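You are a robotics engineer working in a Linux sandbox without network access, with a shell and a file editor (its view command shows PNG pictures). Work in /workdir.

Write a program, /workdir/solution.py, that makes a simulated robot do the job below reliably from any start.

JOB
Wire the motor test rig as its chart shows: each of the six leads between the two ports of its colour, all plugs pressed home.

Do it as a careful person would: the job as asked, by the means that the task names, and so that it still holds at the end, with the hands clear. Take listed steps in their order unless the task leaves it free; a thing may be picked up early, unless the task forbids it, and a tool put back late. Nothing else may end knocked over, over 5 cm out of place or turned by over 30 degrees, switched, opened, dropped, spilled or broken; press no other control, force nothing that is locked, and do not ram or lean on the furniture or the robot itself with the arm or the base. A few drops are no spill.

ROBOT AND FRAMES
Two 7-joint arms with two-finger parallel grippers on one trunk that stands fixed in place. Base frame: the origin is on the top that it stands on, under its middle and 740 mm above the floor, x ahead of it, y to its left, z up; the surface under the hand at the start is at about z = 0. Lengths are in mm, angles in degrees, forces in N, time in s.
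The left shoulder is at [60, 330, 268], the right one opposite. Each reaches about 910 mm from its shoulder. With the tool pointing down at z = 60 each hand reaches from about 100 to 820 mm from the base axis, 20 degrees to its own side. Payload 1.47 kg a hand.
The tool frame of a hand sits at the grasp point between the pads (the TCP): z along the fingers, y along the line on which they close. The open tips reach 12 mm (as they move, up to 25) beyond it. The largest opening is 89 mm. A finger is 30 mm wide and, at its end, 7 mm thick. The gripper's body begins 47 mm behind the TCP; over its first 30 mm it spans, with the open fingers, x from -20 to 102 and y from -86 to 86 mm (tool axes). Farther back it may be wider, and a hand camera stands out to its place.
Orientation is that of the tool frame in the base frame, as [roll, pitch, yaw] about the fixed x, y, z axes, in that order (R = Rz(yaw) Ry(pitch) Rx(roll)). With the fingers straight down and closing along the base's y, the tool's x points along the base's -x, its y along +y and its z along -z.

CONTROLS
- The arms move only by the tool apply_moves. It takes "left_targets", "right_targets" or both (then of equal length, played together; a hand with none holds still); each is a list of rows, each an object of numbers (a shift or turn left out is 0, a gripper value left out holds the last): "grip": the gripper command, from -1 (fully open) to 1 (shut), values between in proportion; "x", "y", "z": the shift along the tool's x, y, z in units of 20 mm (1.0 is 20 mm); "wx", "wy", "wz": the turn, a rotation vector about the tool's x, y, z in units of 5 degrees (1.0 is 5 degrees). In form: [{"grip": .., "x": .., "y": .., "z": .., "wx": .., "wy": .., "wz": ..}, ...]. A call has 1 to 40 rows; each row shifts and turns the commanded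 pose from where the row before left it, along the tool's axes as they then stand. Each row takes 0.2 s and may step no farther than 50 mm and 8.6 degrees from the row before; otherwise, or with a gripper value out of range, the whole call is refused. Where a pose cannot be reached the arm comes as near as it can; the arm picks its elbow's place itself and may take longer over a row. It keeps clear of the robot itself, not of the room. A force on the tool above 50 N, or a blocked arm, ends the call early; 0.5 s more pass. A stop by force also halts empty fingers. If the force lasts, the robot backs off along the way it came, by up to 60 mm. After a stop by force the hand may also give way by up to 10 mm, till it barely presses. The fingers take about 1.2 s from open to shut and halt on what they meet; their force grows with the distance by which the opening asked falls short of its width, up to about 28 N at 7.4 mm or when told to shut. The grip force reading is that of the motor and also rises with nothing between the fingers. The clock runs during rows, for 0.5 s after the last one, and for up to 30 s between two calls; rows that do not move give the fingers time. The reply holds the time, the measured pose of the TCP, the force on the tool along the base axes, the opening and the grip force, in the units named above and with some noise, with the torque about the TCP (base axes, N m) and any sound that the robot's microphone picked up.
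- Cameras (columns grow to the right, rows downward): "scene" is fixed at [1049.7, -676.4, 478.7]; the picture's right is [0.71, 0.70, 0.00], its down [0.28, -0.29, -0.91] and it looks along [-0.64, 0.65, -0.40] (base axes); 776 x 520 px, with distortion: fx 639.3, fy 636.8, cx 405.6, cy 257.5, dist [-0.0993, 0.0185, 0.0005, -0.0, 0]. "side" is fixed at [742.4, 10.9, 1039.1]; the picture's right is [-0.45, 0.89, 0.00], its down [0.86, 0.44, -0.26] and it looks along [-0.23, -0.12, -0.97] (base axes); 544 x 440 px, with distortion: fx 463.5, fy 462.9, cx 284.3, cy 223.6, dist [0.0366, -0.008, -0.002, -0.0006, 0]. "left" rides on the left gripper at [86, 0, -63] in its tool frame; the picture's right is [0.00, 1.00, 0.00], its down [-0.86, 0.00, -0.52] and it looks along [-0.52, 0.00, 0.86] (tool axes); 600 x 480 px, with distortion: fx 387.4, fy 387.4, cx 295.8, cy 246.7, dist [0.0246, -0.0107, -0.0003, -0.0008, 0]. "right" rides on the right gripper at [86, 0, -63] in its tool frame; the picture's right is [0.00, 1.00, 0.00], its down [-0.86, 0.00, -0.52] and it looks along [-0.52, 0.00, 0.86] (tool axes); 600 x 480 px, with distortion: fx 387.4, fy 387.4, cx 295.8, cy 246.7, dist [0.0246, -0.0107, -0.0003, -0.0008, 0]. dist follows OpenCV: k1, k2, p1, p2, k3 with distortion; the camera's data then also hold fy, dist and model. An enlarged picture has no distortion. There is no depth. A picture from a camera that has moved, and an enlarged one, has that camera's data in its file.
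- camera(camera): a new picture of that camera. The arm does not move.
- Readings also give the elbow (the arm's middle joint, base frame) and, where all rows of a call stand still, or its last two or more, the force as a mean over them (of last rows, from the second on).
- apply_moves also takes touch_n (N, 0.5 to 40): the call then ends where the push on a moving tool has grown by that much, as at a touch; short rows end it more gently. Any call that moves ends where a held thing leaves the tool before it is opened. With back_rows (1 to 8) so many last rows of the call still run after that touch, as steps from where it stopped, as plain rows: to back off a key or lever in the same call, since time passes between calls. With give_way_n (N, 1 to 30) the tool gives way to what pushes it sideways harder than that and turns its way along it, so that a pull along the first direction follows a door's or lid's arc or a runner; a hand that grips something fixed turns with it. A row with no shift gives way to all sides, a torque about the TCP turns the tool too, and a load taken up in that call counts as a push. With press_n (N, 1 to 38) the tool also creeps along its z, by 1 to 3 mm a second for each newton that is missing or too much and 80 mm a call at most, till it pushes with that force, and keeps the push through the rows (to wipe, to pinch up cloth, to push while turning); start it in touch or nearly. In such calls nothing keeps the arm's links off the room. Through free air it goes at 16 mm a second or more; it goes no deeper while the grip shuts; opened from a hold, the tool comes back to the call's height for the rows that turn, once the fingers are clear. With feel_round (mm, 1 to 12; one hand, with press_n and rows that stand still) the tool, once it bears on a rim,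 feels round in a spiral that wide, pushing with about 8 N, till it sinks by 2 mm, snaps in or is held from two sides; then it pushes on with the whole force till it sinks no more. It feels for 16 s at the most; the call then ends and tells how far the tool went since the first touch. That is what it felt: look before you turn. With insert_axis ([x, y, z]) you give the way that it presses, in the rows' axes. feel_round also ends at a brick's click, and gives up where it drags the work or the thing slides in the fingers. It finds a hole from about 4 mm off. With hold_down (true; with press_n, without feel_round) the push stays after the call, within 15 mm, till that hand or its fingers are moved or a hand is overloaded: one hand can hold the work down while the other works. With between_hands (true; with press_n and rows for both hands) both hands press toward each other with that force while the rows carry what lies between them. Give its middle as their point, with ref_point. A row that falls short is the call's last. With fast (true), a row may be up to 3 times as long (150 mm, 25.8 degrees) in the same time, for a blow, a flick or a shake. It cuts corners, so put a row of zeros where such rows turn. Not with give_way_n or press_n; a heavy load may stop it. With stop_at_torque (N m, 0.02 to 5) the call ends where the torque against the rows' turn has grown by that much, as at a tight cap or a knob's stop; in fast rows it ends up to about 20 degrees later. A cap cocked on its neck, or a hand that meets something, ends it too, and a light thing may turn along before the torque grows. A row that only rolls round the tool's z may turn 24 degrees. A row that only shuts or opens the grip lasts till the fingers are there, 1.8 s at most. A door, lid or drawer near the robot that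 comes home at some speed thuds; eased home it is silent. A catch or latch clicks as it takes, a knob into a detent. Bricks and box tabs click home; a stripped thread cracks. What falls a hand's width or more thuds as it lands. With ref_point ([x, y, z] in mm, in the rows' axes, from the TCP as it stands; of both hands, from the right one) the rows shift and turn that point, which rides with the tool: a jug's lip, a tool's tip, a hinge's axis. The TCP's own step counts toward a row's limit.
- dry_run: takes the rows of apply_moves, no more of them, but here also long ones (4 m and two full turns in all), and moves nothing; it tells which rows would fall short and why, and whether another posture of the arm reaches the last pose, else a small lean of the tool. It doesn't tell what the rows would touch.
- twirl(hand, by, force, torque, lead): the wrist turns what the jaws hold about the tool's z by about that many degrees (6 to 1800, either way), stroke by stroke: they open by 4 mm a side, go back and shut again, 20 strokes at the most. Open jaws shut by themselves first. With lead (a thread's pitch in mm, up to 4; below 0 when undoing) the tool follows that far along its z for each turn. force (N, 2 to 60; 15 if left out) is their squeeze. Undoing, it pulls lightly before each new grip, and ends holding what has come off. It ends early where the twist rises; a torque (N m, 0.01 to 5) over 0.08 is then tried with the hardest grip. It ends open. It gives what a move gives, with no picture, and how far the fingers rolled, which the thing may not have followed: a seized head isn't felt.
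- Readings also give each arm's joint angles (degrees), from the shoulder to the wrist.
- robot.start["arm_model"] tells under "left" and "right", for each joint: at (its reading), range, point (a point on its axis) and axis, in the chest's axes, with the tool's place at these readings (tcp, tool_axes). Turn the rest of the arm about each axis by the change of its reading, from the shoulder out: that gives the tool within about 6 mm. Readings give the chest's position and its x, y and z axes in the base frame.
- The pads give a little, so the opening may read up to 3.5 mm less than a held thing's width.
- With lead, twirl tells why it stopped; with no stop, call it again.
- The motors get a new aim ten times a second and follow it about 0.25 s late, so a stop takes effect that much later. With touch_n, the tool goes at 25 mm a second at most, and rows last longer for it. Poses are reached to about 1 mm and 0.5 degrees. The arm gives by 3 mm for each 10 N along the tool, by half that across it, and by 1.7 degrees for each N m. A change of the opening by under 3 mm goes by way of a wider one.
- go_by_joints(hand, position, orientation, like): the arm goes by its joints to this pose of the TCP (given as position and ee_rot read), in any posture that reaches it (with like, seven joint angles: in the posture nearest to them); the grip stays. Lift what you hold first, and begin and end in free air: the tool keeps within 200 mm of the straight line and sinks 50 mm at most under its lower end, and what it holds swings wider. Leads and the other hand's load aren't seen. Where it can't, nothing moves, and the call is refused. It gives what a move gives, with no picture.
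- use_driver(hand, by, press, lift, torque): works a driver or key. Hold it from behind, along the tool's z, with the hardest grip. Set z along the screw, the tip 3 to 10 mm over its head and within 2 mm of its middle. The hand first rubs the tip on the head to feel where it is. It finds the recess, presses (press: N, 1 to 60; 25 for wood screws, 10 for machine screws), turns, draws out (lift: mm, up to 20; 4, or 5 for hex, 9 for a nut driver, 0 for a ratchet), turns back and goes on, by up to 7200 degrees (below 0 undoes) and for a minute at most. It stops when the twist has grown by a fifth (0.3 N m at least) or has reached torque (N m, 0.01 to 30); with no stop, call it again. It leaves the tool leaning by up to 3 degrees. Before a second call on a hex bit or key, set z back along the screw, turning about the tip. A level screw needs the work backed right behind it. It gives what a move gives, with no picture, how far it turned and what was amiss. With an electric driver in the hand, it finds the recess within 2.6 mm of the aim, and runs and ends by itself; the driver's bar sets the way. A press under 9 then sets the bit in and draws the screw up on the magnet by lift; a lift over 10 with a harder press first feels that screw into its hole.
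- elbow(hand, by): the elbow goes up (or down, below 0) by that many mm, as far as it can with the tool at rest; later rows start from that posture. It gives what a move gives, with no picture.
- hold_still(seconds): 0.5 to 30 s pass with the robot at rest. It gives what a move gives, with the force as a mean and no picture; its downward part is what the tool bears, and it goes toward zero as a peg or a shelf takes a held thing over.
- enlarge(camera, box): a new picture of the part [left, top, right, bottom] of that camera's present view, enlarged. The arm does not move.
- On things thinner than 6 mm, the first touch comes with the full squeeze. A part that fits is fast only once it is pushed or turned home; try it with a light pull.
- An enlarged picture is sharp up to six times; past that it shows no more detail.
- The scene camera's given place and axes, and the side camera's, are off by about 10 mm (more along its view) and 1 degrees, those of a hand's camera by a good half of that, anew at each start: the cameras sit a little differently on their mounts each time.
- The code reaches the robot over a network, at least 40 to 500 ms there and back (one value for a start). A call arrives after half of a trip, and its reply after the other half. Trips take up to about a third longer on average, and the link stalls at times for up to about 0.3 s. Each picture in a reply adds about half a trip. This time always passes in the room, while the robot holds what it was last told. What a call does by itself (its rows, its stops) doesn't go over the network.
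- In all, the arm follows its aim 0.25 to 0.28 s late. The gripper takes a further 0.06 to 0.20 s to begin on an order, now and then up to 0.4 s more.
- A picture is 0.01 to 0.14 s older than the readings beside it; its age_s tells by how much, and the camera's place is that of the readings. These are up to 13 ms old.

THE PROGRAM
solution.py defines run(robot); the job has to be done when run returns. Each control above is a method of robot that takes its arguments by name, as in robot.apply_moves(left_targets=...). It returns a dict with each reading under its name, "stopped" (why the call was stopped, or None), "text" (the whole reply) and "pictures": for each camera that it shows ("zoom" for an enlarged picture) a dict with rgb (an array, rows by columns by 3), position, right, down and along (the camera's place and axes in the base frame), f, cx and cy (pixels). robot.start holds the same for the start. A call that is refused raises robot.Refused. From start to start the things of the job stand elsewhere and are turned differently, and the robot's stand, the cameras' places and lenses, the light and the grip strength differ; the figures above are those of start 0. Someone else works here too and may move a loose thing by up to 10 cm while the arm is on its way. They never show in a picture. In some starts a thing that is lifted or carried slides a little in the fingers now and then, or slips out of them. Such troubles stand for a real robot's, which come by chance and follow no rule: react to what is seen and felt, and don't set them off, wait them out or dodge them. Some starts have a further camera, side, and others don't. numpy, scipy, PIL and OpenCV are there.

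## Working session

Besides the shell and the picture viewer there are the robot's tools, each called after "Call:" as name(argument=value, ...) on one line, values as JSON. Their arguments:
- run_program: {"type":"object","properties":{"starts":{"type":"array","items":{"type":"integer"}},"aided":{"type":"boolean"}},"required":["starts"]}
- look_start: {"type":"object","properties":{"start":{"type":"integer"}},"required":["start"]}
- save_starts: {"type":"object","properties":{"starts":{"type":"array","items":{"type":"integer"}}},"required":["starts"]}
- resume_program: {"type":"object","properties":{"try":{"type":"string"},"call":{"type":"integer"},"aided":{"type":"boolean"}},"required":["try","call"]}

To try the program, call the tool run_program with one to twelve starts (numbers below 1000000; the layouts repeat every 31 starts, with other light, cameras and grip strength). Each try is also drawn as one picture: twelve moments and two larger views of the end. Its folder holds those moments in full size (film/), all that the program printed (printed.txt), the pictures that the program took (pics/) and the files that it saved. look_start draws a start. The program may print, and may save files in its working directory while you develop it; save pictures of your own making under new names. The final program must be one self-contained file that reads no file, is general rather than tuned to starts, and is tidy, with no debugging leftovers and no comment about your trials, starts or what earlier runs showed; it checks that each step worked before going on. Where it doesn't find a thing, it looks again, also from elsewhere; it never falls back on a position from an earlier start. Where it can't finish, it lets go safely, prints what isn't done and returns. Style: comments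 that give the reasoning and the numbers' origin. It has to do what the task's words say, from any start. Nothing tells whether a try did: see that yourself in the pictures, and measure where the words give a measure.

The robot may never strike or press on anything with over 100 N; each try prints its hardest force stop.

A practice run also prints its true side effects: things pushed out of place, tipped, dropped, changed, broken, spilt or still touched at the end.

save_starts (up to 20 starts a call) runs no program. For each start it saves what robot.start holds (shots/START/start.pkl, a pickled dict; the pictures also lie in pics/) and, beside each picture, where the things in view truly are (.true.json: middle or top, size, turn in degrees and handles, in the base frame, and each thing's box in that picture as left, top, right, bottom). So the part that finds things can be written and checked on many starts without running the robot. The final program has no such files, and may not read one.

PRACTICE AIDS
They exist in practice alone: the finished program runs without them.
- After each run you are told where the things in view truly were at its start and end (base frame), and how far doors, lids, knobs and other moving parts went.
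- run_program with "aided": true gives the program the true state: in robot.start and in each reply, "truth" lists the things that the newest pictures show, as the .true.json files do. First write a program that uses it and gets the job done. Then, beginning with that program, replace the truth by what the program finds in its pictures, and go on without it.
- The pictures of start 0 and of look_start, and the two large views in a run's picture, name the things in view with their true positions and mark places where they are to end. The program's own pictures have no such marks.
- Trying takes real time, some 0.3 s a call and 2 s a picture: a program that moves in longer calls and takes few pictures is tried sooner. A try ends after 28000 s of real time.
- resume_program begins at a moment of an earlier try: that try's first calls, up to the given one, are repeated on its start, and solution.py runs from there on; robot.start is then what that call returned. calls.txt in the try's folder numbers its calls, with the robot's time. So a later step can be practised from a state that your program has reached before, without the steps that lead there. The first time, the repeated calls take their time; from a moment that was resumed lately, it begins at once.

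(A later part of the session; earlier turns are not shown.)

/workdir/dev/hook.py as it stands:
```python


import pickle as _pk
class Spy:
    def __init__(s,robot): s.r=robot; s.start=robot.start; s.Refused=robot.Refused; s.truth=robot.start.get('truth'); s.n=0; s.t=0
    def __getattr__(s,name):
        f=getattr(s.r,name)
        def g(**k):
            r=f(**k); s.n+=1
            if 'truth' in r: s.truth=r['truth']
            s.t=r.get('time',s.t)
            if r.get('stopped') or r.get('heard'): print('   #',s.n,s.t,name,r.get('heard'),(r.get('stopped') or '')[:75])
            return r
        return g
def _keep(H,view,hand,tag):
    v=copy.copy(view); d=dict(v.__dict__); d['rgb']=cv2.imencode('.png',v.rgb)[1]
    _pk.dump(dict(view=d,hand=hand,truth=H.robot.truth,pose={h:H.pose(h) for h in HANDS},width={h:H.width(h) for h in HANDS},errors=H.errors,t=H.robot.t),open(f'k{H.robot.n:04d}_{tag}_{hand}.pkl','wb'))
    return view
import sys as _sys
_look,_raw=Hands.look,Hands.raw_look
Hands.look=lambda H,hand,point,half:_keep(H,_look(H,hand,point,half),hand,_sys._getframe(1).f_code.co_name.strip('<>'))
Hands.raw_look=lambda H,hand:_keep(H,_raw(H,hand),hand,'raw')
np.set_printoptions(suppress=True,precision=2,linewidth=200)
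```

```bash
cd /workdir; ls; wc -l src/*.py dev/*.py; cat build.sh; cat dev/few.py
```

```text
build.sh
dev
mont.py
pics
runs
shots
solution.py
src
src_011
start0
v
   153 src/00_head.py
   108 src/10_rig.py
   194 src/20_plug.py
   118 src/30_find.py
   177 src/50_hands.py
    49 src/60_survey.py
   513 src/70_job.py
    42 dev/ba0.py
     8 dev/collect.py
    35 dev/env.py
    15 dev/few.py
     6 dev/first_white.py
    23 dev/hook.py
    19 dev/ik.py
    14 dev/kk.py
    48 dev/lib0.py
    75 dev/lib1.py
   118 dev/skel.py
    16 dev/t_cal.py
    18 dev/t_chart.py
    17 dev/t_col.py
    27 dev/t_dim.py
    19 dev/t_hang.py
    17 dev/t_held.py
    15 dev/t_ik.py
    19 dev/t_lift.py
     9 dev/t_rig.py
    18 dev/t_tab.py
    49 dev/trace.py
    42 dev/vis0.py
    10 dev/x_press.py
  1991 total
#!/bin/bash
cd /workdir
if [ "$1" = final ]; then cat src/*.py > solution.py; else cat src/*.py dev/hook.py dev/trace.py "$@" > solution.py; fi
python -c "import solution" && wc -l solution.py
MAX_SETBACKS=5
_wire=Job.wire
def _w(J,c):
    _wire(J,c)
    if c=='white':
        H=J.hands; mid=J.at(25,RIG_MIDDLE,45)
        for off,dist,az,lean in ((60,230,60,15),(90,230,15,20)):
            H.go({h:H.viewpoint(h,mid+[0,off*SIDE[h],0],dist,attitude(az*SIDE[h],lean)) for h in HANDS},dict.fromkeys(HANDS,89))
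            for h in HANDS:
                for y in (78,0) if h=='left' else (-68,-100): H.look(h,J.at(30,y,45),55)
Job.wire=_w
_r2=run
def run(robot):
    _r2(robot)
    for i in range(22): print('.'*70)
```

```bash
cd /workdir; cat src/70_job.py
```

```text
# ------------------------------------------------------------------ the job

# The middle of the rig's board along the rig's y, from the same pictures as the sockets.
RIG_MIDDLE = -32
# So many setbacks on one lead, and it is left till the others are done.
MAX_SETBACKS = 10

# A plug held for plugging, in the tool's frame: upright when the hand leans by
# LEAN, with its face 3.5 mm lower than the lowest corner of the fingers.
GRIP_PIN = np.array([math.sin(math.radians(LEAN)), 0, math.cos(math.radians(LEAN))])
GRIP_FACE = np.array([8, 0, FINGER_TIP]) + GRIP_PIN * ((FINGER_HALF - 8) * GRIP_PIN[0] + 3.5)

# How a hand holds a plug: for plugging (then plug is its pose in the tool's
# frame), or as it was picked up, with the pin to the camera (way 1) or from it (-1).
Hold = namedtuple("Hold", "plug way", defaults=[None, 1])
Find = namedtuple("Find", "hand plug")

# Where a free plug is taken.  place is in the rig's frame, with y from the rig's middle
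# towards the holder's side: just past the board, and high enough for the taker's camera
# to clear what stands below it.  The cable is stiff, so the holder stands off from the
# plug by offset (towards its camera, across, up); it leans where it has to reach far.
# The taker looks from two azimuths, and its wrist can come from anywhere within sides.
Hang = namedtuple("Hang", "place offset lean views sides")
HANG_FROM_LEVEL = Hang((-8, 250, 160), (88, 0, 205), 0, (98, 68), (60, 95))
HANG_FROM_UPRIGHT = Hang((25, -235, 104), (60, 28, 156), 15, (22, 55), (15, 120))


def carrying(face, axes):
    """The tool's pose that has a plug's face at that point, in the plugging grip."""
    return face - axes @ GRIP_FACE, axes


def lean_of(axes):
    return math.degrees(math.asin(-axes[2, 0]))


class Job:
    """The steps of wiring a lead; each checks its result and raises Setback if it is amiss."""

    def __init__(self, hands, rig):
        self.hands = hands
        self.rig = rig
        self.held = dict.fromkeys(HANDS)
        self.home = set()
        self.misses = []
        self.setbacks = 0
        self.tint = {}

    def at(self, x, y, z):
        return rig_to_base(self.rig, [x, y, z])

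    def on_rig(self, point):
        return (point - self.at(0, 0, 0)) @ turn(UP * self.rig[2])

    def socket(self, colour, hand):
        return self.at(*SOCKETS[colour][hand])

    def seated(self, colour):
        return [hand for hand in HANDS if (colour, hand) in self.home]

    def holders(self):
        """The hands that still hold their plug; a body is at least 10 mm thick."""
        for hand in HANDS:
            if self.held[hand] and self.hands.width(hand) < 8.5:
                self.held[hand] = None
        return [hand for hand in HANDS if self.held[hand]]

    def still_holding(self, *hands):
        if not set(hands) <= set(self.holders()):
            raise Setback("a plug slipped out of the fingers")

    def close_on(self, hand, shape):
        """Shut the fingers; True if what they met is as thick as the plug's body."""
        return shape.thickness - 1.5 < self.hands.grip(hand, 0) < shape.width + 2

    def let_go(self, hand, opening):
        self.held[hand] = None
        self.hands.grip(hand, opening)

    # ---- finding a lead and picking it up

    def lookout(self, hand, y=None, azimuth=0):
        """A pose that looks down on the bench, 16 degrees off the vertical to avoid glare."""
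        y = RIG_MIDDLE + 300 * SIDE[hand] if y is None else y
        return self.hands.viewpoint(hand, self.at(0, y, 6), 350, attitude(azimuth, -15))

    def learn_tint(self, hand):
        """Most of what a hand sees from its lookout is bare bench."""
        view = self.hands.raw_look(hand)
        self.tint[hand] = np.median(view.sample(level_grid(self.at(-20, RIG_MIDDLE + 290 * SIDE[hand], 0),
                                                           130, 70, 4)), axis=(0, 1))

    def spot(self, hand, colour, centre, half, heights):
        """The colour's plugs round a place on the bench, best first, each confirmed in a close picture."""
        whole = self.hands.look(hand, centre, half)
        guesses, bench = scan_bench(whole, centre, half, colour, heights, self.tint[hand])
        finds = []
        for guess in guesses:
            if guess.score < max(0.2, 0.75 * guesses[0].score):
                break
            if any(np.linalg.norm(np.cross(body_middle(guess) - body_middle(find.plug), whole.axes[2])) < 15
                   for find in finds if find.plug.score > 0.8):
                continue
            view = whole if half < 50 else self.hands.look(hand, body_middle(guess), 32)
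            plug = fit_lying(view, SHAPES[colour], guess)
            if plug.score > (0.6 if self.setbacks < 3 else 0.5) and looks_like(view, plug, bench, colour):
                finds.append(Find(hand, plug))
        return sorted(finds, key=lambda find: -find.plug.score)

    def search(self, colour):
        """Yields what is found, view by view: beside the rig, further back, on it and further out."""
        # After a setback the cameras look from another side.
        azimuth = (0, 25, -25)[self.setbacks % 3]
        self.hands.go({hand: self.lookout(hand, azimuth=azimuth) for hand in HANDS}, dict.fromkeys(HANDS, 89))
        for hand in set(HANDS) - set(self.tint):
            self.learn_tint(hand)
        # The side nearer to the lead's sockets is the likelier one.
        order = sorted(HANDS, key=lambda hand: -SIDE[hand] * (SOCKETS[colour]["right"][1] - RIG_MIDDLE))
        for x, half in ((30, 140), (-160, 120)):
            for hand in order:
                yield self.spot(hand, colour, self.at(x, RIG_MIDDLE + 300 * SIDE[hand], 6), half, [6])
        for y in (-170, 110, -25, -500, 450):
            hand = "left" if y > 0 else "right"
            self.hands.go({hand: self.lookout(hand, y, azimuth), OTHER[hand]: self.lookout(OTHER[hand])})
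            yield self.spot(hand, colour, self.at(10, y, 6), 140, [6, 16, 42, 60])

    @staticmethod
    def picking_attitude(plug):
        """Fingers astride the plug, with the camera over its pin (way 1) unless that points to the rear."""
        way = 1 if abs(bearing(plug.axes[:, 2])) < 105 else -1
        return attitude(bearing(way * plug.axes[:, 2])), way

    def near_chart(self, plug):
        """Whether a hand over this plug may touch the chart, which is 400 mm wide and leans back behind the rig."""
        body = [[x, y, 0] for x in (-45, 102) for y in (-86, 0, 86)] @ self.picking_attitude(plug)[0].T
        corners = self.on_rig(body_middle(plug) + body)
        return bool(np.any((corners[:, 0] < -70) & (np.abs(corners[:, 1] - RIG_MIDDLE) < 230)))

    def misses_at(self, plug):
        return sum(np.linalg.norm((body_middle(plug) - miss)[:2]) < 25 for miss in self.misses)

    def pick(self, colour):
        def trouble(find):
            return self.misses_at(find.plug) + 3.5 * self.near_chart(find.plug) + 2 * (find.plug.score < 0.7)

        finds = []
        for more in self.search(colour):
            finds += more
            if any(trouble(find) < 2 for find in finds):
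                break
        if not finds:
            raise Setback("the lead was not found")
        # Of two plugs alike, the one to the front is further from the chart.
        self.lift(colour, *min(finds, key=lambda find: trouble(find) - find.plug.score - find.plug.face[0] / 1000))

    def look_down_on(self, colour, hand, plug):
        """Bring the hand 80 mm over a plug and find it anew: from afar, its height is only a guess."""
        hands, middle, axes = self.hands, body_middle(plug), self.picking_attitude(plug)[0]
        wary = self.near_chart(plug)
        hands.go({hand: (np.r_[middle[:2], 290 if wary else 200], axes), OTHER[hand]: self.lookout(OTHER[hand])},
                 {hand: SHAPES[colour].width + 7})
        if hands.move({hand: (middle + UP * 80, axes)}, **({"touch_n": 1.5} if wary or middle[2] > 25 else {})):
            raise Setback("the way down to the plug is barred")
        heights = [height for height in (6, 14, 26, 40, 52, 66) if abs(height - middle[2]) < 32]
        finds = self.spot(hand, colour, middle, 45, heights or [6])
        if not finds:
            raise Setback("the plug is no longer where it was seen")
        return finds[0].plug

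    def lift(self, colour, hand, plug):
        """Take a lying plug from above and raise it till the lead hangs."""
        hands, shape = self.hands, SHAPES[colour]
        # A plug that was missed before is gripped further back or forward: something lies beside it.
        back = (-1, 8, -8)[self.misses_at(plug) % 3]
        self.misses.append(body_middle(plug))
        plug = self.look_down_on(colour, hand, plug)
        (axes, way), pin = self.picking_attitude(plug), heading(bearing(plug.axes[:, 2]))
        middle = body_middle(plug) - back * pin
        hands.go({hand: (middle + UP * 50, axes)})
        hands.settle(hand, middle + UP * 50, 0.8)
        self.straddle(hand, max(middle[2] - shape.thickness / 2, 0))
        if not self.close_on(hand, shape):
            hands.grip(hand, shape.width + 7)
            raise Setback("the fingers did not close on the plug")
        self.held[hand] = Hold(way=way)
        self.misses.pop()
        # Rising back along the cable peels the lead off the bench instead of dragging it.
        top = hands.aim[hand][0] - 60 * pin
        top[0], top[2] = max(top[0], min(middle[0], self.rig[0])), 320
        hands.shift(hand, UP * 15)
        hands.go({hand: (top, axes)}, step=30)

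    def straddle(self, hand, floor):
        """Lower the finger tips on both sides of a plug that lies at the height of floor."""
        hands = self.hands
        for slides_left in (2, 1, 0):
            if not hands.probe(hand, UP * (floor - 5 + FINGER_TIP - hands.aim[hand][0][2]), 3):
                return
            # Tips that stand on a single cable (5 mm) still reach the plug's flanks.
            if hands.pose(hand)[0][2] - FINGER_TIP < floor + 5.5 or not slides_left:
                break
            # One finger stands on the board or on crossed leads; under some 8 N the torque tells which.
            # That finger then pushes the plug out by its own width and the gap, and steps down beside it.
            hands.shift(hand, -UP * 2.5)
            hands.wait(0.5)
            axes = hands.pose(hand)[1]
            force, torque = hands.force(hand) @ axes, np.array(hands.reading[hand + "_ft_torque"]) @ axes
            side = -math.copysign(1, 1000 * torque[0] + FINGER_TIP * force[1])
            hands.shift(hand, UP * 3.7)
            hands.probe(hand, -13 * side * axes[:, 1], 4)
        hands.shift(hand, UP * 0.8)

    # ---- taking the hanging plug

    def present(self, colour, holder, hang, spin):
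        """Hang the lead in front of the other hand; gives its free plug's pose from two views."""
        hands, shape, taker = self.hands, SHAPES[colour], OTHER[holder]
        place = self.at(hang.place[0], RIG_MIDDLE + hang.place[1] * SIDE[holder], hang.place[2])
        away = 70 * SIDE[holder] + spin
        position = place + turn(UP * away) @ (hang.offset * np.array([1, SIDE[holder], 1]))
        first, second = (azimuth * SIDE[taker] for azimuth in hang.views)
        # The lead comes in a little more than a plug's length too low, and is then raised:
        # against any background, the plug's edges are the ones that are new.
        rise = UP * 24
        hands.go({holder: (position - rise, attitude(wrap(away + 90 * (self.held[holder].way - 1)), hang.lean)),
                  taker: carrying(place + 130 * heading(first) + UP * 60, attitude(first, LEAN))},
                 {taker: 89}, step=30)
        hands.go({taker: carrying(place + 80 * heading(first), attitude(first, LEAN))})
        before = hands.look(taker, place + UP * 8, 80)
        hands.shift(holder, rise, step=10)
        hands.wait(0.5 + min(self.setbacks, 2))
        self.still_holding(holder)
        views = [hands.look(taker, place + UP * 8, 80)]
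        seen = [plug for plug in scan_air(views[0], place + UP * 8, 62, shape, before=before)
                if hue_fits(views[0], plug, self.tint[taker], colour)]
        for guess in seen[:2]:
            hands.go({taker: carrying(guess.face + 70 * heading(second), attitude(second, LEAN))})
            views[1:] = [hands.look(taker, body_middle(guess), 48)]
            plug = fit_hanging(views, shape, guess, scan_air(views[1], body_middle(guess), 40, shape, eye=views[0].place))
            if plug.score > 0.58:
                return plug
        raise Setback("the hanging plug was not seen")

    def choose_side(self, colour, holder):
        """Present the free plug so that it can be taken well; gives it with the taker's azimuth."""
        hang, side = HANG_FROM_UPRIGHT if self.held[holder].plug else HANG_FROM_LEVEL, SIDE[OTHER[holder]]
        low, high = sorted(side * np.array(hang.sides))
        # After a setback the lead is turned a little, for another background and another reach.
        spin = (0, 15, -15)[self.setbacks % 3]
        if SHAPES[colour] is BANANA:
            plug = self.present(colour, holder, hang, spin)
            # A plug that hangs askew is met from the side on which it neither nears nor flees the hand.
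            return plug, min(np.arange(low, high + 1), key=lambda azimuth: (
                abs(plug.axes[:, 2] @ heading(azimuth)) + abs(azimuth - side * hang.views[1]) / 230))
        # A flat plug is met square, by its narrow sides.  The cable bends about the plug's
        # width, so that is across the holder, and the holder has to face the taker.
        spin += 0 if self.held[holder].plug else 40 * SIDE[holder]
        for _ in range(3):
            plug = self.present(colour, holder, hang, spin)
            square = bearing(turn_onto(plug.axes[:, 2], -UP) @ plug.axes[:, 0]) + 90
            twist = wrap(square - (low + high) / 2, 180)
            if abs(twist) < (high - low) / 2 or self.held[holder].plug:
                break
            spin = wrap(spin - twist, 180)
        # Where the holder can't turn it so, the plug's wide faces have to do.
        return plug, (low + high) / 2 + (twist if abs(twist) < (high - low) / 2 else wrap(twist, 90))

    def hand_over(self, colour, holder):
        """Let the lead hang beside the rig and take its free plug in the plugging grip."""
        hands, shape, taker = self.hands, SHAPES[colour], OTHER[holder]
        plug, azimuth = self.choose_side(colour, holder)
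        # The fingers square up what tilt is left between them, so the hand follows only half of that.
        across = heading(azimuth + 90)
        pin = unit(plug.axes[:, 2] - 0.5 * (plug.axes[:, 2] @ across) * across)
        face, axes = body_middle(plug) + 10 * pin, turn_onto(-UP, pin) @ attitude(azimuth, LEAN)
        hands.go({taker: carrying(face + 55 * heading(azimuth), axes)}, {taker: 44})
        hands.go({taker: carrying(face, axes)}, step=20)
        hands.settle(taker, carrying(face, axes)[0], 0.8)
        if not self.close_on(taker, shape):
            hands.grip(taker, 44)
            hands.shift(taker, 60 * heading(azimuth))
            raise Setback("the hanging plug was missed")
        self.hold_upright(taker, shape)

    def hold_upright(self, hand, shape):
        """Note the plugging grip; the opening tells whether a flat plug is held by its faces."""
        across = np.array([0.0, 1.0, 0.0])
        if shape is FLAT and self.hands.width(hand) < (FLAT.width + FLAT.thickness) / 2:
            across = np.cross(across, GRIP_PIN)
        self.held[hand] = Hold(Plug(GRIP_FACE, np.stack([across, np.cross(GRIP_PIN, across), GRIP_PIN], axis=1)))

    def drop_end(self, hand):
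        """Let one end go, so that it hangs from the other hand and can be taken anew."""
        self.let_go(hand, 30)
        apart = self.hands.aim[hand][0] - self.hands.aim[OTHER[hand]][0]
        self.hands.shift(hand, UP * 35 + 30 * heading(bearing(apart)))

    # ---- plugging

    def held_plug(self, hand):
        (position, axes), plug = self.hands.pose(hand), self.held[hand].plug
        return Plug(position + axes @ plug.face, axes @ plug.axes)

    def measure(self, colour, hand):
        """The held plug's pose as both cameras see it, as it may have slid or turned between the pads."""
        shape, (position, axes), guess = SHAPES[colour], self.hands.pose(hand), self.held_plug(hand)
        views = [self.hands.look(camera, guess.face, 28) for camera in HANDS]
        slides = [np.zeros(3)] + [9 * axes @ heading(angle)[[0, 2, 1]] for angle in range(0, 360, 60)]
        plug = guess._replace(score=0.0)
        for slide, pitch in [(slide, pitch) for pitch in (0, 13, -13, 28, -28) for slide in slides]:
            turned = turn(axes[:, 1] * pitch) @ guess.axes
            fit = refine(views, shape, Plug(body_middle(guess) + slide + 10 * turned[:, 2], turned),
                         (2.5, 0.7, 2.5), (2, 5, 2), axes)
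            plug = max(plug, fit, key=lambda plug: plug.score)
            if plug.score > 0.6:
                break
        if plug.score > 0.4:
            self.held[hand] = Hold(Plug(axes.T @ (plug.face - position), axes.T @ plug.axes))
        return plug

    def plugging_attitude(self, colour, hand, across=(0, 1, 0)):
        """across is the plug's width in the tool's frame; a flat socket's slot runs along the rig's y.

        At 62 degrees the fingers fit between the plugs of a row and the hand leans away from the cable.
        """
        if SHAPES[colour] is BANANA:
            return attitude(62 * SIDE[hand], LEAN)
        return attitude(self.rig[2] + (0 if abs(across[1]) > 0.7 else 90 * SIDE[hand]), LEAN)

    def hover(self, colour, hand):
        """Bring the held plug over its socket, with the other hand's camera (and plug) beside it."""
        other, socket = OTHER[hand], self.socket(colour, hand)
        axes = self.plugging_attitude(colour, hand, self.held[hand].plug.axes[:, 0])
        above, watching = socket + UP * 31, attitude(45 * SIDE[other], LEAN)
        holders = self.holders()
        beside = socket + ([12, 110 * SIDE[other], 60] if other in holders else [35, 135 * SIDE[other], 105])
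        if other in holders:
            # Both plugs first go to where they are clear of the standing leads, which arch 100 mm over the sockets.
            over = np.array([25, 0, 100])
            self.hands.go({hand: carrying(above + over, axes), other: carrying(beside + over, watching)}, step=30)
            self.still_holding(*holders)
        self.hands.go({hand: carrying(above, axes), other: carrying(beside, watching)}, step=30)
        self.still_holding(*holders)

    def plug_in(self, colour, hand):
        """Square the held plug up over its socket and press it home."""
        hands, shape, socket = self.hands, SHAPES[colour], self.socket(colour, hand)
        self.hover(colour, hand)
        plug = self.measure(colour, hand)
        square = turn_onto(plug.axes[:, 2], -UP)
        if shape is FLAT:
            square = turn(UP * wrap(self.rig[2] + 90 - bearing(square @ plug.axes[:, 0]), 180)) @ square
        axes = square @ hands.pose(hand)[1]
        # Leaning 5 degrees more than usual brings the camera close to the motor; the socket forgives 7 more.
        excess = max(lean_of(axes) - LEAN - 5, 0)
        axes = turn(-excess * heading(bearing(axes[:, 0]) + 90)) @ axes
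        held = self.held[hand].plug
        tip = axes @ (held.face + shape.pin * held.axes[:, 2])
        fingers = FINGER_TIP * axes[2, 2] - FINGER_HALF * abs(axes[2, 0])
        if plug.score <= 0.4 or excess > 7 or lean_of(axes) < 5 or fingers - tip[2] < 6:
            self.drop_end(hand)
            raise Setback("the plug does not sit right in the fingers")
        hands.go({hand: (socket + UP * 3 - tip, axes)}, step=10)
        hands.settle(hand, socket + UP * 3 - tip, 0.5)
        self.still_holding(hand)
        start = len(hands.sounds)
        self.enter(colour, hand)
        if not self.press_home(colour, hand, start):
            raise Setback("the plug did not snap home")
        self.leave(colour, hand)

    def height_over_home(self, colour, hand):
        return self.held_plug(hand).face[2] - self.socket(colour, hand)[2]

    def enter(self, colour, hand):
        """Put the tip, now 3 mm over the socket, into it.  A tip on the rim stays put and meets some 10 N."""
        hands, pin = self.hands, SHAPES[colour].pin
        hands.move({hand: (hands.aim[hand][0] - UP * 7.5, hands.aim[hand][1])}, step=3)
        if self.height_over_home(colour, hand) > pin - 1.7:
            down = [float(v) for v in hands.aim[hand][1].T @ -UP]
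            hands.send({hand: [{}] * 10}, press_n=10, feel_round=3, insert_axis=down)
            hands.aim[hand] = hands.pose(hand)
            if self.height_over_home(colour, hand) > pin - 2:
                raise Setback("the plug did not find its socket")

    def press_home(self, colour, hand, start):
        """Press a plug that has entered till it snaps in; True if that was heard since the sound number start.

        The catch, 4 mm short of home, takes up to 15 N.  The arm gives by 0.43 mm
        for each N, so an aim 8 mm past home presses with 28 N there and 19 N at home.
        """
        hands = self.hands
        for regrips_left in (2, 1, 0):
            depth = self.height_over_home(colour, hand) + 8 + hands.aim[hand][0][2] - hands.pose(hand)[0][2]
            hands.probe(hand, -UP * depth, 25, step=3)
            hands.wait(0.5)
            if hands.heard("snap", start) or not regrips_left:
                break
            # It binds, has slid up the fingers, or the fingers have landed: a new grip frees all three.
            self.relax(hand)
            hands.grip(hand, hands.width(hand) + 5.5)
            self.grip_standing(colour, hand, 4)
        self.relax(hand)
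        return hands.heard("snap", start)

    def relax(self, hand):
        """Take the push off, or the fingers would spring down as they open."""
        self.hands.move({hand: (self.hands.pose(hand)[0], self.hands.aim[hand][1])})

    def grip_standing(self, colour, hand, height):
        """Close the open fingers on a plug that stands in its socket, that high above home."""
        hands, shape = self.hands, SHAPES[colour]
        across = self.held[hand].plug.axes[:, 0] if self.held[hand] else (0, 1, 0)
        goal = carrying(self.socket(colour, hand) + UP * height, self.plugging_attitude(colour, hand, across))
        self.held[hand] = None
        if hands.move({hand: goal}, step=5, touch_n=6):
            raise Setback("the way to the standing plug is barred")
        hands.settle(hand, goal[0], 0.6)
        if not self.close_on(hand, shape):
            hands.grip(hand, shape.width + 6)
            raise Setback("the standing plug was missed")
        self.hold_upright(hand, shape)

    def leave(self, colour, hand):
        """Let go of a seated plug, opening only as far as its neighbours allow, and back away."""
        self.home.add((colour, hand))
        self.let_go(hand, self.hands.width(hand) + 5.5)
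        self.hands.shift(hand, -45 * self.hands.aim[hand][1][:, 2])
        self.hands.shift(hand, np.array([0, 40 * SIDE[hand], 90]))

    def reach_standing(self, colour, hand, height):
        axes = self.plugging_attitude(colour, hand)
        position = carrying(self.socket(colour, hand) + UP * height - 45 * axes[:, 2], axes)[0]
        self.hands.go({hand: (position + [0, 40 * SIDE[hand], 100], axes), OTHER[hand]: self.lookout(OTHER[hand])},
                      {hand: SHAPES[colour].width + 8})
        self.hands.go({hand: (position, axes)})
        self.grip_standing(colour, hand, height)

    def unplug(self, colour, hand):
        """With the free end lost, the seated one is the sure handle: pull it and let the lead hang again."""
        self.reach_standing(colour, hand, 0)
        self.hands.shift(hand, UP * 25, step=4)
        if hand not in self.holders():
            raise Setback("the seated plug did not come out")
        self.home.discard((colour, hand))
        self.hands.shift(hand, UP * 240, step=25)

    # ---- the order of the steps

    def next_step(self, colour):
        holders, seated = self.holders(), self.seated(colour)
        if seated and holders:
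            self.plug_in(colour, holders[0])
        elif seated:
            self.unplug(colour, seated[0])
        elif not holders:
            self.pick(colour)
        elif len(holders) == 1:
            self.hand_over(colour, holders[0])
        elif all(self.held[hand].plug for hand in HANDS):
            # The controller's end goes first, while there is most room round it.
            self.plug_in(colour, min(HANDS, key=lambda hand: abs(SOCKETS[colour][hand][1] - RIG_MIDDLE)))
        else:
            self.drop_end(next(hand for hand in HANDS if not self.held[hand].plug))

    def back_off(self, colour):
        """After a setback: up and clear, but never so far that the lead goes taut."""
        hands = self.hands
        hands.wait(1)
        holders = self.holders()
        tethered = len(holders) == 2 or self.seated(colour)
        for hand in sorted(HANDS, key=lambda hand: hand in holders):
            position, axes = hands.aim[hand] = hands.pose(hand)
            if hand not in holders and hands.width(hand) < 16:
                hands.grip(hand, 18)
            height = 220 if hand not in holders else 100 if tethered else 250
            if position[2] < height:
                hands.move({hand: (np.r_[position[:2], height], axes)}, step=25)

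    def put_down(self, colour):
        """Give up a lead: lower what is held till it has next to no way to fall, and let go."""
        if len(self.holders()) == 2:
            self.let_go("left", 30)
        for hand in self.holders():
            if not self.seated(colour):
                self.hands.move({OTHER[hand]: self.lookout(OTHER[hand])})
                self.hands.move({hand: (self.at(-30, RIG_MIDDLE + 290 * SIDE[hand], 330), attitude(0))}, step=30)
                self.hands.move({hand: (self.at(60, RIG_MIDDLE + 290 * SIDE[hand], 55), attitude(0))}, touch_n=3)
            self.let_go(hand, 30)
        self.back_off(colour)

    def wire(self, colour):
        self.setbacks, self.misses = 0, []
        while len(self.seated(colour)) < 2:
            try:
                self.next_step(colour)
            except (Setback, self.hands.robot.Refused) as reason:
                print(f"{colour} lead: {reason}")
                self.setbacks += 1
                self.back_off(colour)
                if self.setbacks >= MAX_SETBACKS:
                    return self.put_down(colour)


def run(robot):
    hands = Hands(robot)
    job = Job(hands, survey(hands))
    for colour in SOCKETS:
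        job.wire(colour)
    hands.move({hand: job.lookout(hand) for hand in HANDS})
    print("seated:", len(job.home))
```

Call:
run_program(starts=[15,0,2], aided=true)

```text
start 15: the program ran to its end; ended at 789 s after 481 calls; force stops 0; side effects: none; picture: runs/013_start15/film.png
truly, at the start (base frame, mm): red lead middle [325.0, -304.0, 3.0]; red plug middle [435.0, -299.0, 6.0], turned -88.0 degrees; red plug middle [215.0, -308.0, 6.0], turned 92.0 degrees; black lead middle [368.0, -403.0, 3.0]; black plug middle [479.0, -403.0, 6.0], turned -90.0 degrees; black plug middle [257.0, -403.0, 6.0], turned 90.0 degrees; blue lead middle [306.0, 218.0, 3.0]; blue plug middle [416.0, 222.0, 6.0], turned -88.0 degrees; blue plug middle [196.0, 214.0, 6.0], turned 92.0 degrees; yellow lead middle [388.0, 255.0, 4.0]; yellow plug middle [487.0, 204.0, 6.0], turned -115.0 degrees; yellow plug middle [287.0, 298.0, 6.0], turned 65.0 degrees; orange lead middle [374.0, 253.0, 3.0]; orange plug middle [484.0, 247.0, 6.0], turned -93.0 degrees; orange plug middle [263.0, 258.0, 6.0], turned 87.0 degrees; sensor lead middle [315.0, -355.0, 3.0]
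truly, at the end (base frame, mm): red lead middle [419.0, -106.0, 82.0]; red plug middle [413.0, -137.0, 45.0], turned -171.0 degrees; red plug middle [400.0, -89.0, 42.0], turned 14.0 degrees; black lead middle [443.0, -116.0, 103.0]; black plug middle [443.0, -137.0, 45.0], turned -168.0 degrees; black plug middle [432.0, -89.0, 42.0], turned 14.0 degrees; blue lead middle [401.0, 23.0, 95.0]; blue plug middle [386.0, 57.0, 40.0], turned 29.0 degrees; blue plug middle [398.0, -21.0, 42.0], turned 179.0 degrees; yellow lead middle [420.0, 19.0, 101.0]; yellow plug middle [414.0, 57.0, 40.0], turned -38.0 degrees; yellow plug middle [428.0, -21.0, 42.0], turned -152.0 degrees; orange lead middle [457.0, 36.0, 70.0]; orange plug middle [442.0, 57.0, 40.0], turned -1.0 degrees; orange plug middle [458.0, -21.0, 42.0], turned 164.0 degrees; sensor lead middle [449.0, -5.0, 85.0]
t  -> True 14.0
>> 437 726.8 plug_in white right elb 469 548
   441 measure white right -> P([457.9 -62.7  63.5] pin[ 0.09  0.03 -1.  ] w-88 s0.72) inhand [-0.6  0.6  0.2] [ 0.08 -0.03 -0.05]
   # 447 744.2 apply_moves snap stopped in row 10 (right hand): it sank and bears again, or is held from tw
   447 enter white right -> None (np.float64(0.4), array([-0.2,  0.3,  1.1]))
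   450 press_home white right 351 -> True 
   SEATED white right [ 0.1 -0.3  0.1] [-6.7 -3.2 17.7] 748.3
>> 454 754.4 plug_in white left elb 489 462
   457 measure white left -> P([467.9  55.9  62.2] pin[ 0.02 -0.   -1.  ] w-89 s0.74) inhand [-2.9  0.3  3. ] [ 0.02 -0.   -0.01]
   462 enter white left -> None (np.float64(5.1), array([-0.1,  1.2,  6.6]))
   # 463 766.7 apply_moves snap 
   465 press_home white left 365 -> True 
   SEATED white left [ 0.4 -0.4  0.5] [-4.7  5.5 19. ] 769.0
seated: 12
lowest elbows {'left': 411.4, 'right': 425.0} time 788.1
......................................................................
......................................................................
......................................................................
......................................................................
......................................................................
......................................................................
......................................................................
......................................................................
......................................................................
......................................................................
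......................................................................
......................................................................
......................................................................
......................................................................
......................................................................
......................................................................
......................................................................
......................................................................
......................................................................
......................................................................
......................................................................
......................................................................

start 0: the program ran to its end; ended at 944 s after 507 calls; force stops 0; side effects: none; picture: runs/013_start0/film.png
truly, at the start (base frame, mm): red lead middle [353.0, -346.0, 4.0]; red plug middle [457.0, -305.0, 6.0], turned -70.0 degrees; red plug middle [250.0, -385.0, 6.0], turned 110.0 degrees; black lead middle [418.0, -403.0, 3.0]; black plug middle [528.0, -403.0, 6.0], turned -90.0 degrees; black plug middle [307.0, -403.0, 6.0], turned 90.0 degrees; blue lead middle [329.0, 216.0, 8.0]; blue plug middle [440.0, 203.0, 6.0], turned -96.0 degrees; blue plug middle [220.0, 227.0, 6.0], turned 84.0 degrees; yellow lead middle [456.0, 290.0, 3.0]; yellow plug middle [566.0, 283.0, 6.0], turned -94.0 degrees; yellow plug middle [346.0, 297.0, 6.0], turned 86.0 degrees; orange lead middle [420.0, 230.0, 3.0]; orange plug middle [531.0, 229.0, 6.0], turned -90.0 degrees; orange plug middle [310.0, 230.0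, 6.0], turned 90.0 degrees; sensor lead middle [366.0, -350.0, 3.0]
truly, at the end (base frame, mm): red lead middle [468.0, -106.0, 82.0]; red plug middle [463.0, -137.0, 45.0], turned -167.0 degrees; red plug middle [450.0, -89.0, 42.0], turned 13.0 degrees; black lead middle [492.0, -117.0, 104.0]; black plug middle [493.0, -137.0, 45.0], turned -158.0 degrees; black plug middle [482.0, -89.0, 42.0], turned 14.0 degrees; blue lead middle [444.0, 11.0, 101.0]; blue plug middle [436.0, 57.0, 40.0], turned -26.0 degrees; blue plug middle [448.0, -21.0, 42.0], turned 164.0 degrees; yellow lead middle [475.0, 25.0, 99.0]; yellow plug middle [464.0, 57.0, 40.0], turned 2.0 degrees; yellow plug middle [478.0, -21.0, 42.0], turned 165.0 degrees; orange lead middle [507.0, 37.0, 76.0]; orange plug middle [492.0, 57.0, 40.0], turned 5.0 degrees; orange plug middle [508.0, -21.0, 42.0], turned 164.0 degrees; sensor lead middle [499.0, -5.0, 86.0]
-> P([ 462.3 -260.2   81.8] pin[ 0.16  0.24 -0.96] w-28 s0.71) 
   465 close_on right  -> True 14.1
>> 465 881.0 plug_in white right elb 387 561
   469 measure white right -> P([512.  -63.5  64.8] pin[ 0.05  0.02 -1.  ] w-90 s0.74) inhand [0.6 0.4 0.6] [ 0.04 -0.01 -0.03]
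   473 enter white right -> None (np.float64(4.9), array([0.3, 0.4, 5.4]))
   # 474 898.1 apply_moves snap 
   476 press_home white right 370 -> True 
   SEATED white right [0.3 0.2 0.1] [-3.3 -3.6 14.2] 900.6
>> 480 907.0 plug_in white left elb 476 437
   483 measure white left -> P([516.8  54.9  61.5] pin[ 0.01 -0.   -1.  ] w-92 s0.67) inhand [-5.   1.1  4.3] [ 0.01  0.   -0.  ]
   488 enter white left -> None (np.float64(5.0), array([-1. ,  0.5,  5.4]))
   # 489 919.9 apply_moves snap 
   491 press_home white left 383 -> True 
   SEATED white left [-0.6 -0.9  0.6] [-3.8  1.6 15.4] 922.4
seated: 12
lowest elbows {'left': 387.6, 'right': 398.0} time 942.9
......................................................................
......................................................................
......................................................................
......................................................................
......................................................................
......................................................................
......................................................................
......................................................................
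......................................................................
......................................................................
......................................................................
......................................................................
......................................................................
......................................................................
......................................................................
......................................................................
......................................................................
......................................................................
......................................................................
......................................................................
......................................................................
......................................................................

start 2: the program ran to its end; ended at 690 s after 469 calls; force stops 0; side effects: none; picture: runs/013_start2/film.png
truly, at the start (base frame, mm): red lead middle [402.0, -259.0, 3.0]; red plug middle [512.0, -276.0, 6.0], turned -99.0 degrees; red plug middle [293.0, -242.0, 6.0], turned 81.0 degrees; black lead middle [277.0, -334.0, 3.0]; black plug middle [386.0, -353.0, 6.0], turned -100.0 degrees; black plug middle [168.0, -315.0, 6.0], turned 80.0 degrees; blue lead middle [335.0, 266.0, 3.0]; blue plug middle [445.0, 270.0, 6.0], turned -88.0 degrees; blue plug middle [224.0, 263.0, 6.0], turned 92.0 degrees; yellow lead middle [388.0, 348.0, 3.0]; yellow plug middle [498.0, 349.0, 6.0], turned -90.0 degrees; yellow plug middle [277.0, 347.0, 6.0], turned 90.0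 degrees; orange lead middle [335.0, 306.0, 3.0]; orange plug middle [446.0, 308.0, 6.0], turned -89.0 degrees; orange plug middle [225.0, 303.0, 6.0], turned 91.0 degrees; sensor lead middle [296.0, -286.0, 3.0]
truly, at the end (base frame, mm): red lead middle [417.0, -57.0, 88.0]; red plug middle [413.0, -87.0, 45.0], turned -164.0 degrees; red plug middle [400.0, -39.0, 42.0], turned 14.0 degrees; black lead middle [442.0, -67.0, 103.0]; black plug middle [443.0, -87.0, 45.0], turned -163.0 degrees; black plug middle [432.0, -39.0, 42.0], turned 15.0 degrees; blue lead middle [397.0, 76.0, 99.0]; blue plug middle [386.0, 107.0, 40.0], turned 13.0 degrees; blue plug middle [398.0, 29.0, 42.0], turned 164.0 degrees; yellow lead middle [425.0, 76.0, 99.0]; yellow plug middle [414.0, 107.0, 40.0], turned 11.0 degrees; yellow plug middle [428.0, 29.0, 42.0], turned 164.0 degrees; orange lead middle [458.0, 87.0, 76.0]; orange plug middle [442.0, 107.0, 40.0], turned -2.0 degrees; orange plug middle [458.0, 29.0, 42.0], turned 163.0 degrees; sensor lead middle [449.0, 45.0, 86.0]
 405.2 -209.8   82.4] pin[ 0.05  0.31 -0.95] w-14 s0.72) 
   426 close_on right  -> True 13.7
>> 426 639.6 plug_in white right elb 499 507
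   430 measure white right -> P([460.8 -14.5  62.8] pin[ 0.07  0.   -1.  ] w-90 s0.72) inhand [0.6 0.5 0.5] [ 0.06 -0.   -0.04]
   435 enter white right -> None (np.float64(5.3), array([ 0. , -2.1,  4.1]))
   # 436 654.9 apply_moves snap 
   438 press_home white right 345 -> True 
   SEATED white right [ 0.3  0.1 -0. ] [-4.7 -6.7 17.2] 656.9
>> 442 661.9 plug_in white left elb 495 429
   445 measure white left -> P([468.  105.3  60.7] pin[ 0.02 -0.02 -1.  ] w-92 s0.62) inhand [-2.7  0.9  3.3] [ 0.02  0.02 -0.01]
   450 enter white left -> None (np.float64(5.3), array([-1.3,  1.3,  5.6]))
   # 451 672.5 apply_moves snap 
   453 press_home white left 358 -> True 
   SEATED white left [ 0.2 -0.4 -0.2] [-7.5  4.9 18.9] 674.5
seated: 12
lowest elbows {'left': 425.1, 'right': 389.7} time 690.0
......................................................................
......................................................................
......................................................................
......................................................................
......................................................................
......................................................................
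......................................................................
......................................................................
......................................................................
......................................................................
......................................................................
......................................................................
......................................................................
......................................................................
......................................................................
......................................................................
......................................................................
......................................................................
......................................................................
......................................................................
......................................................................
......................................................................
```

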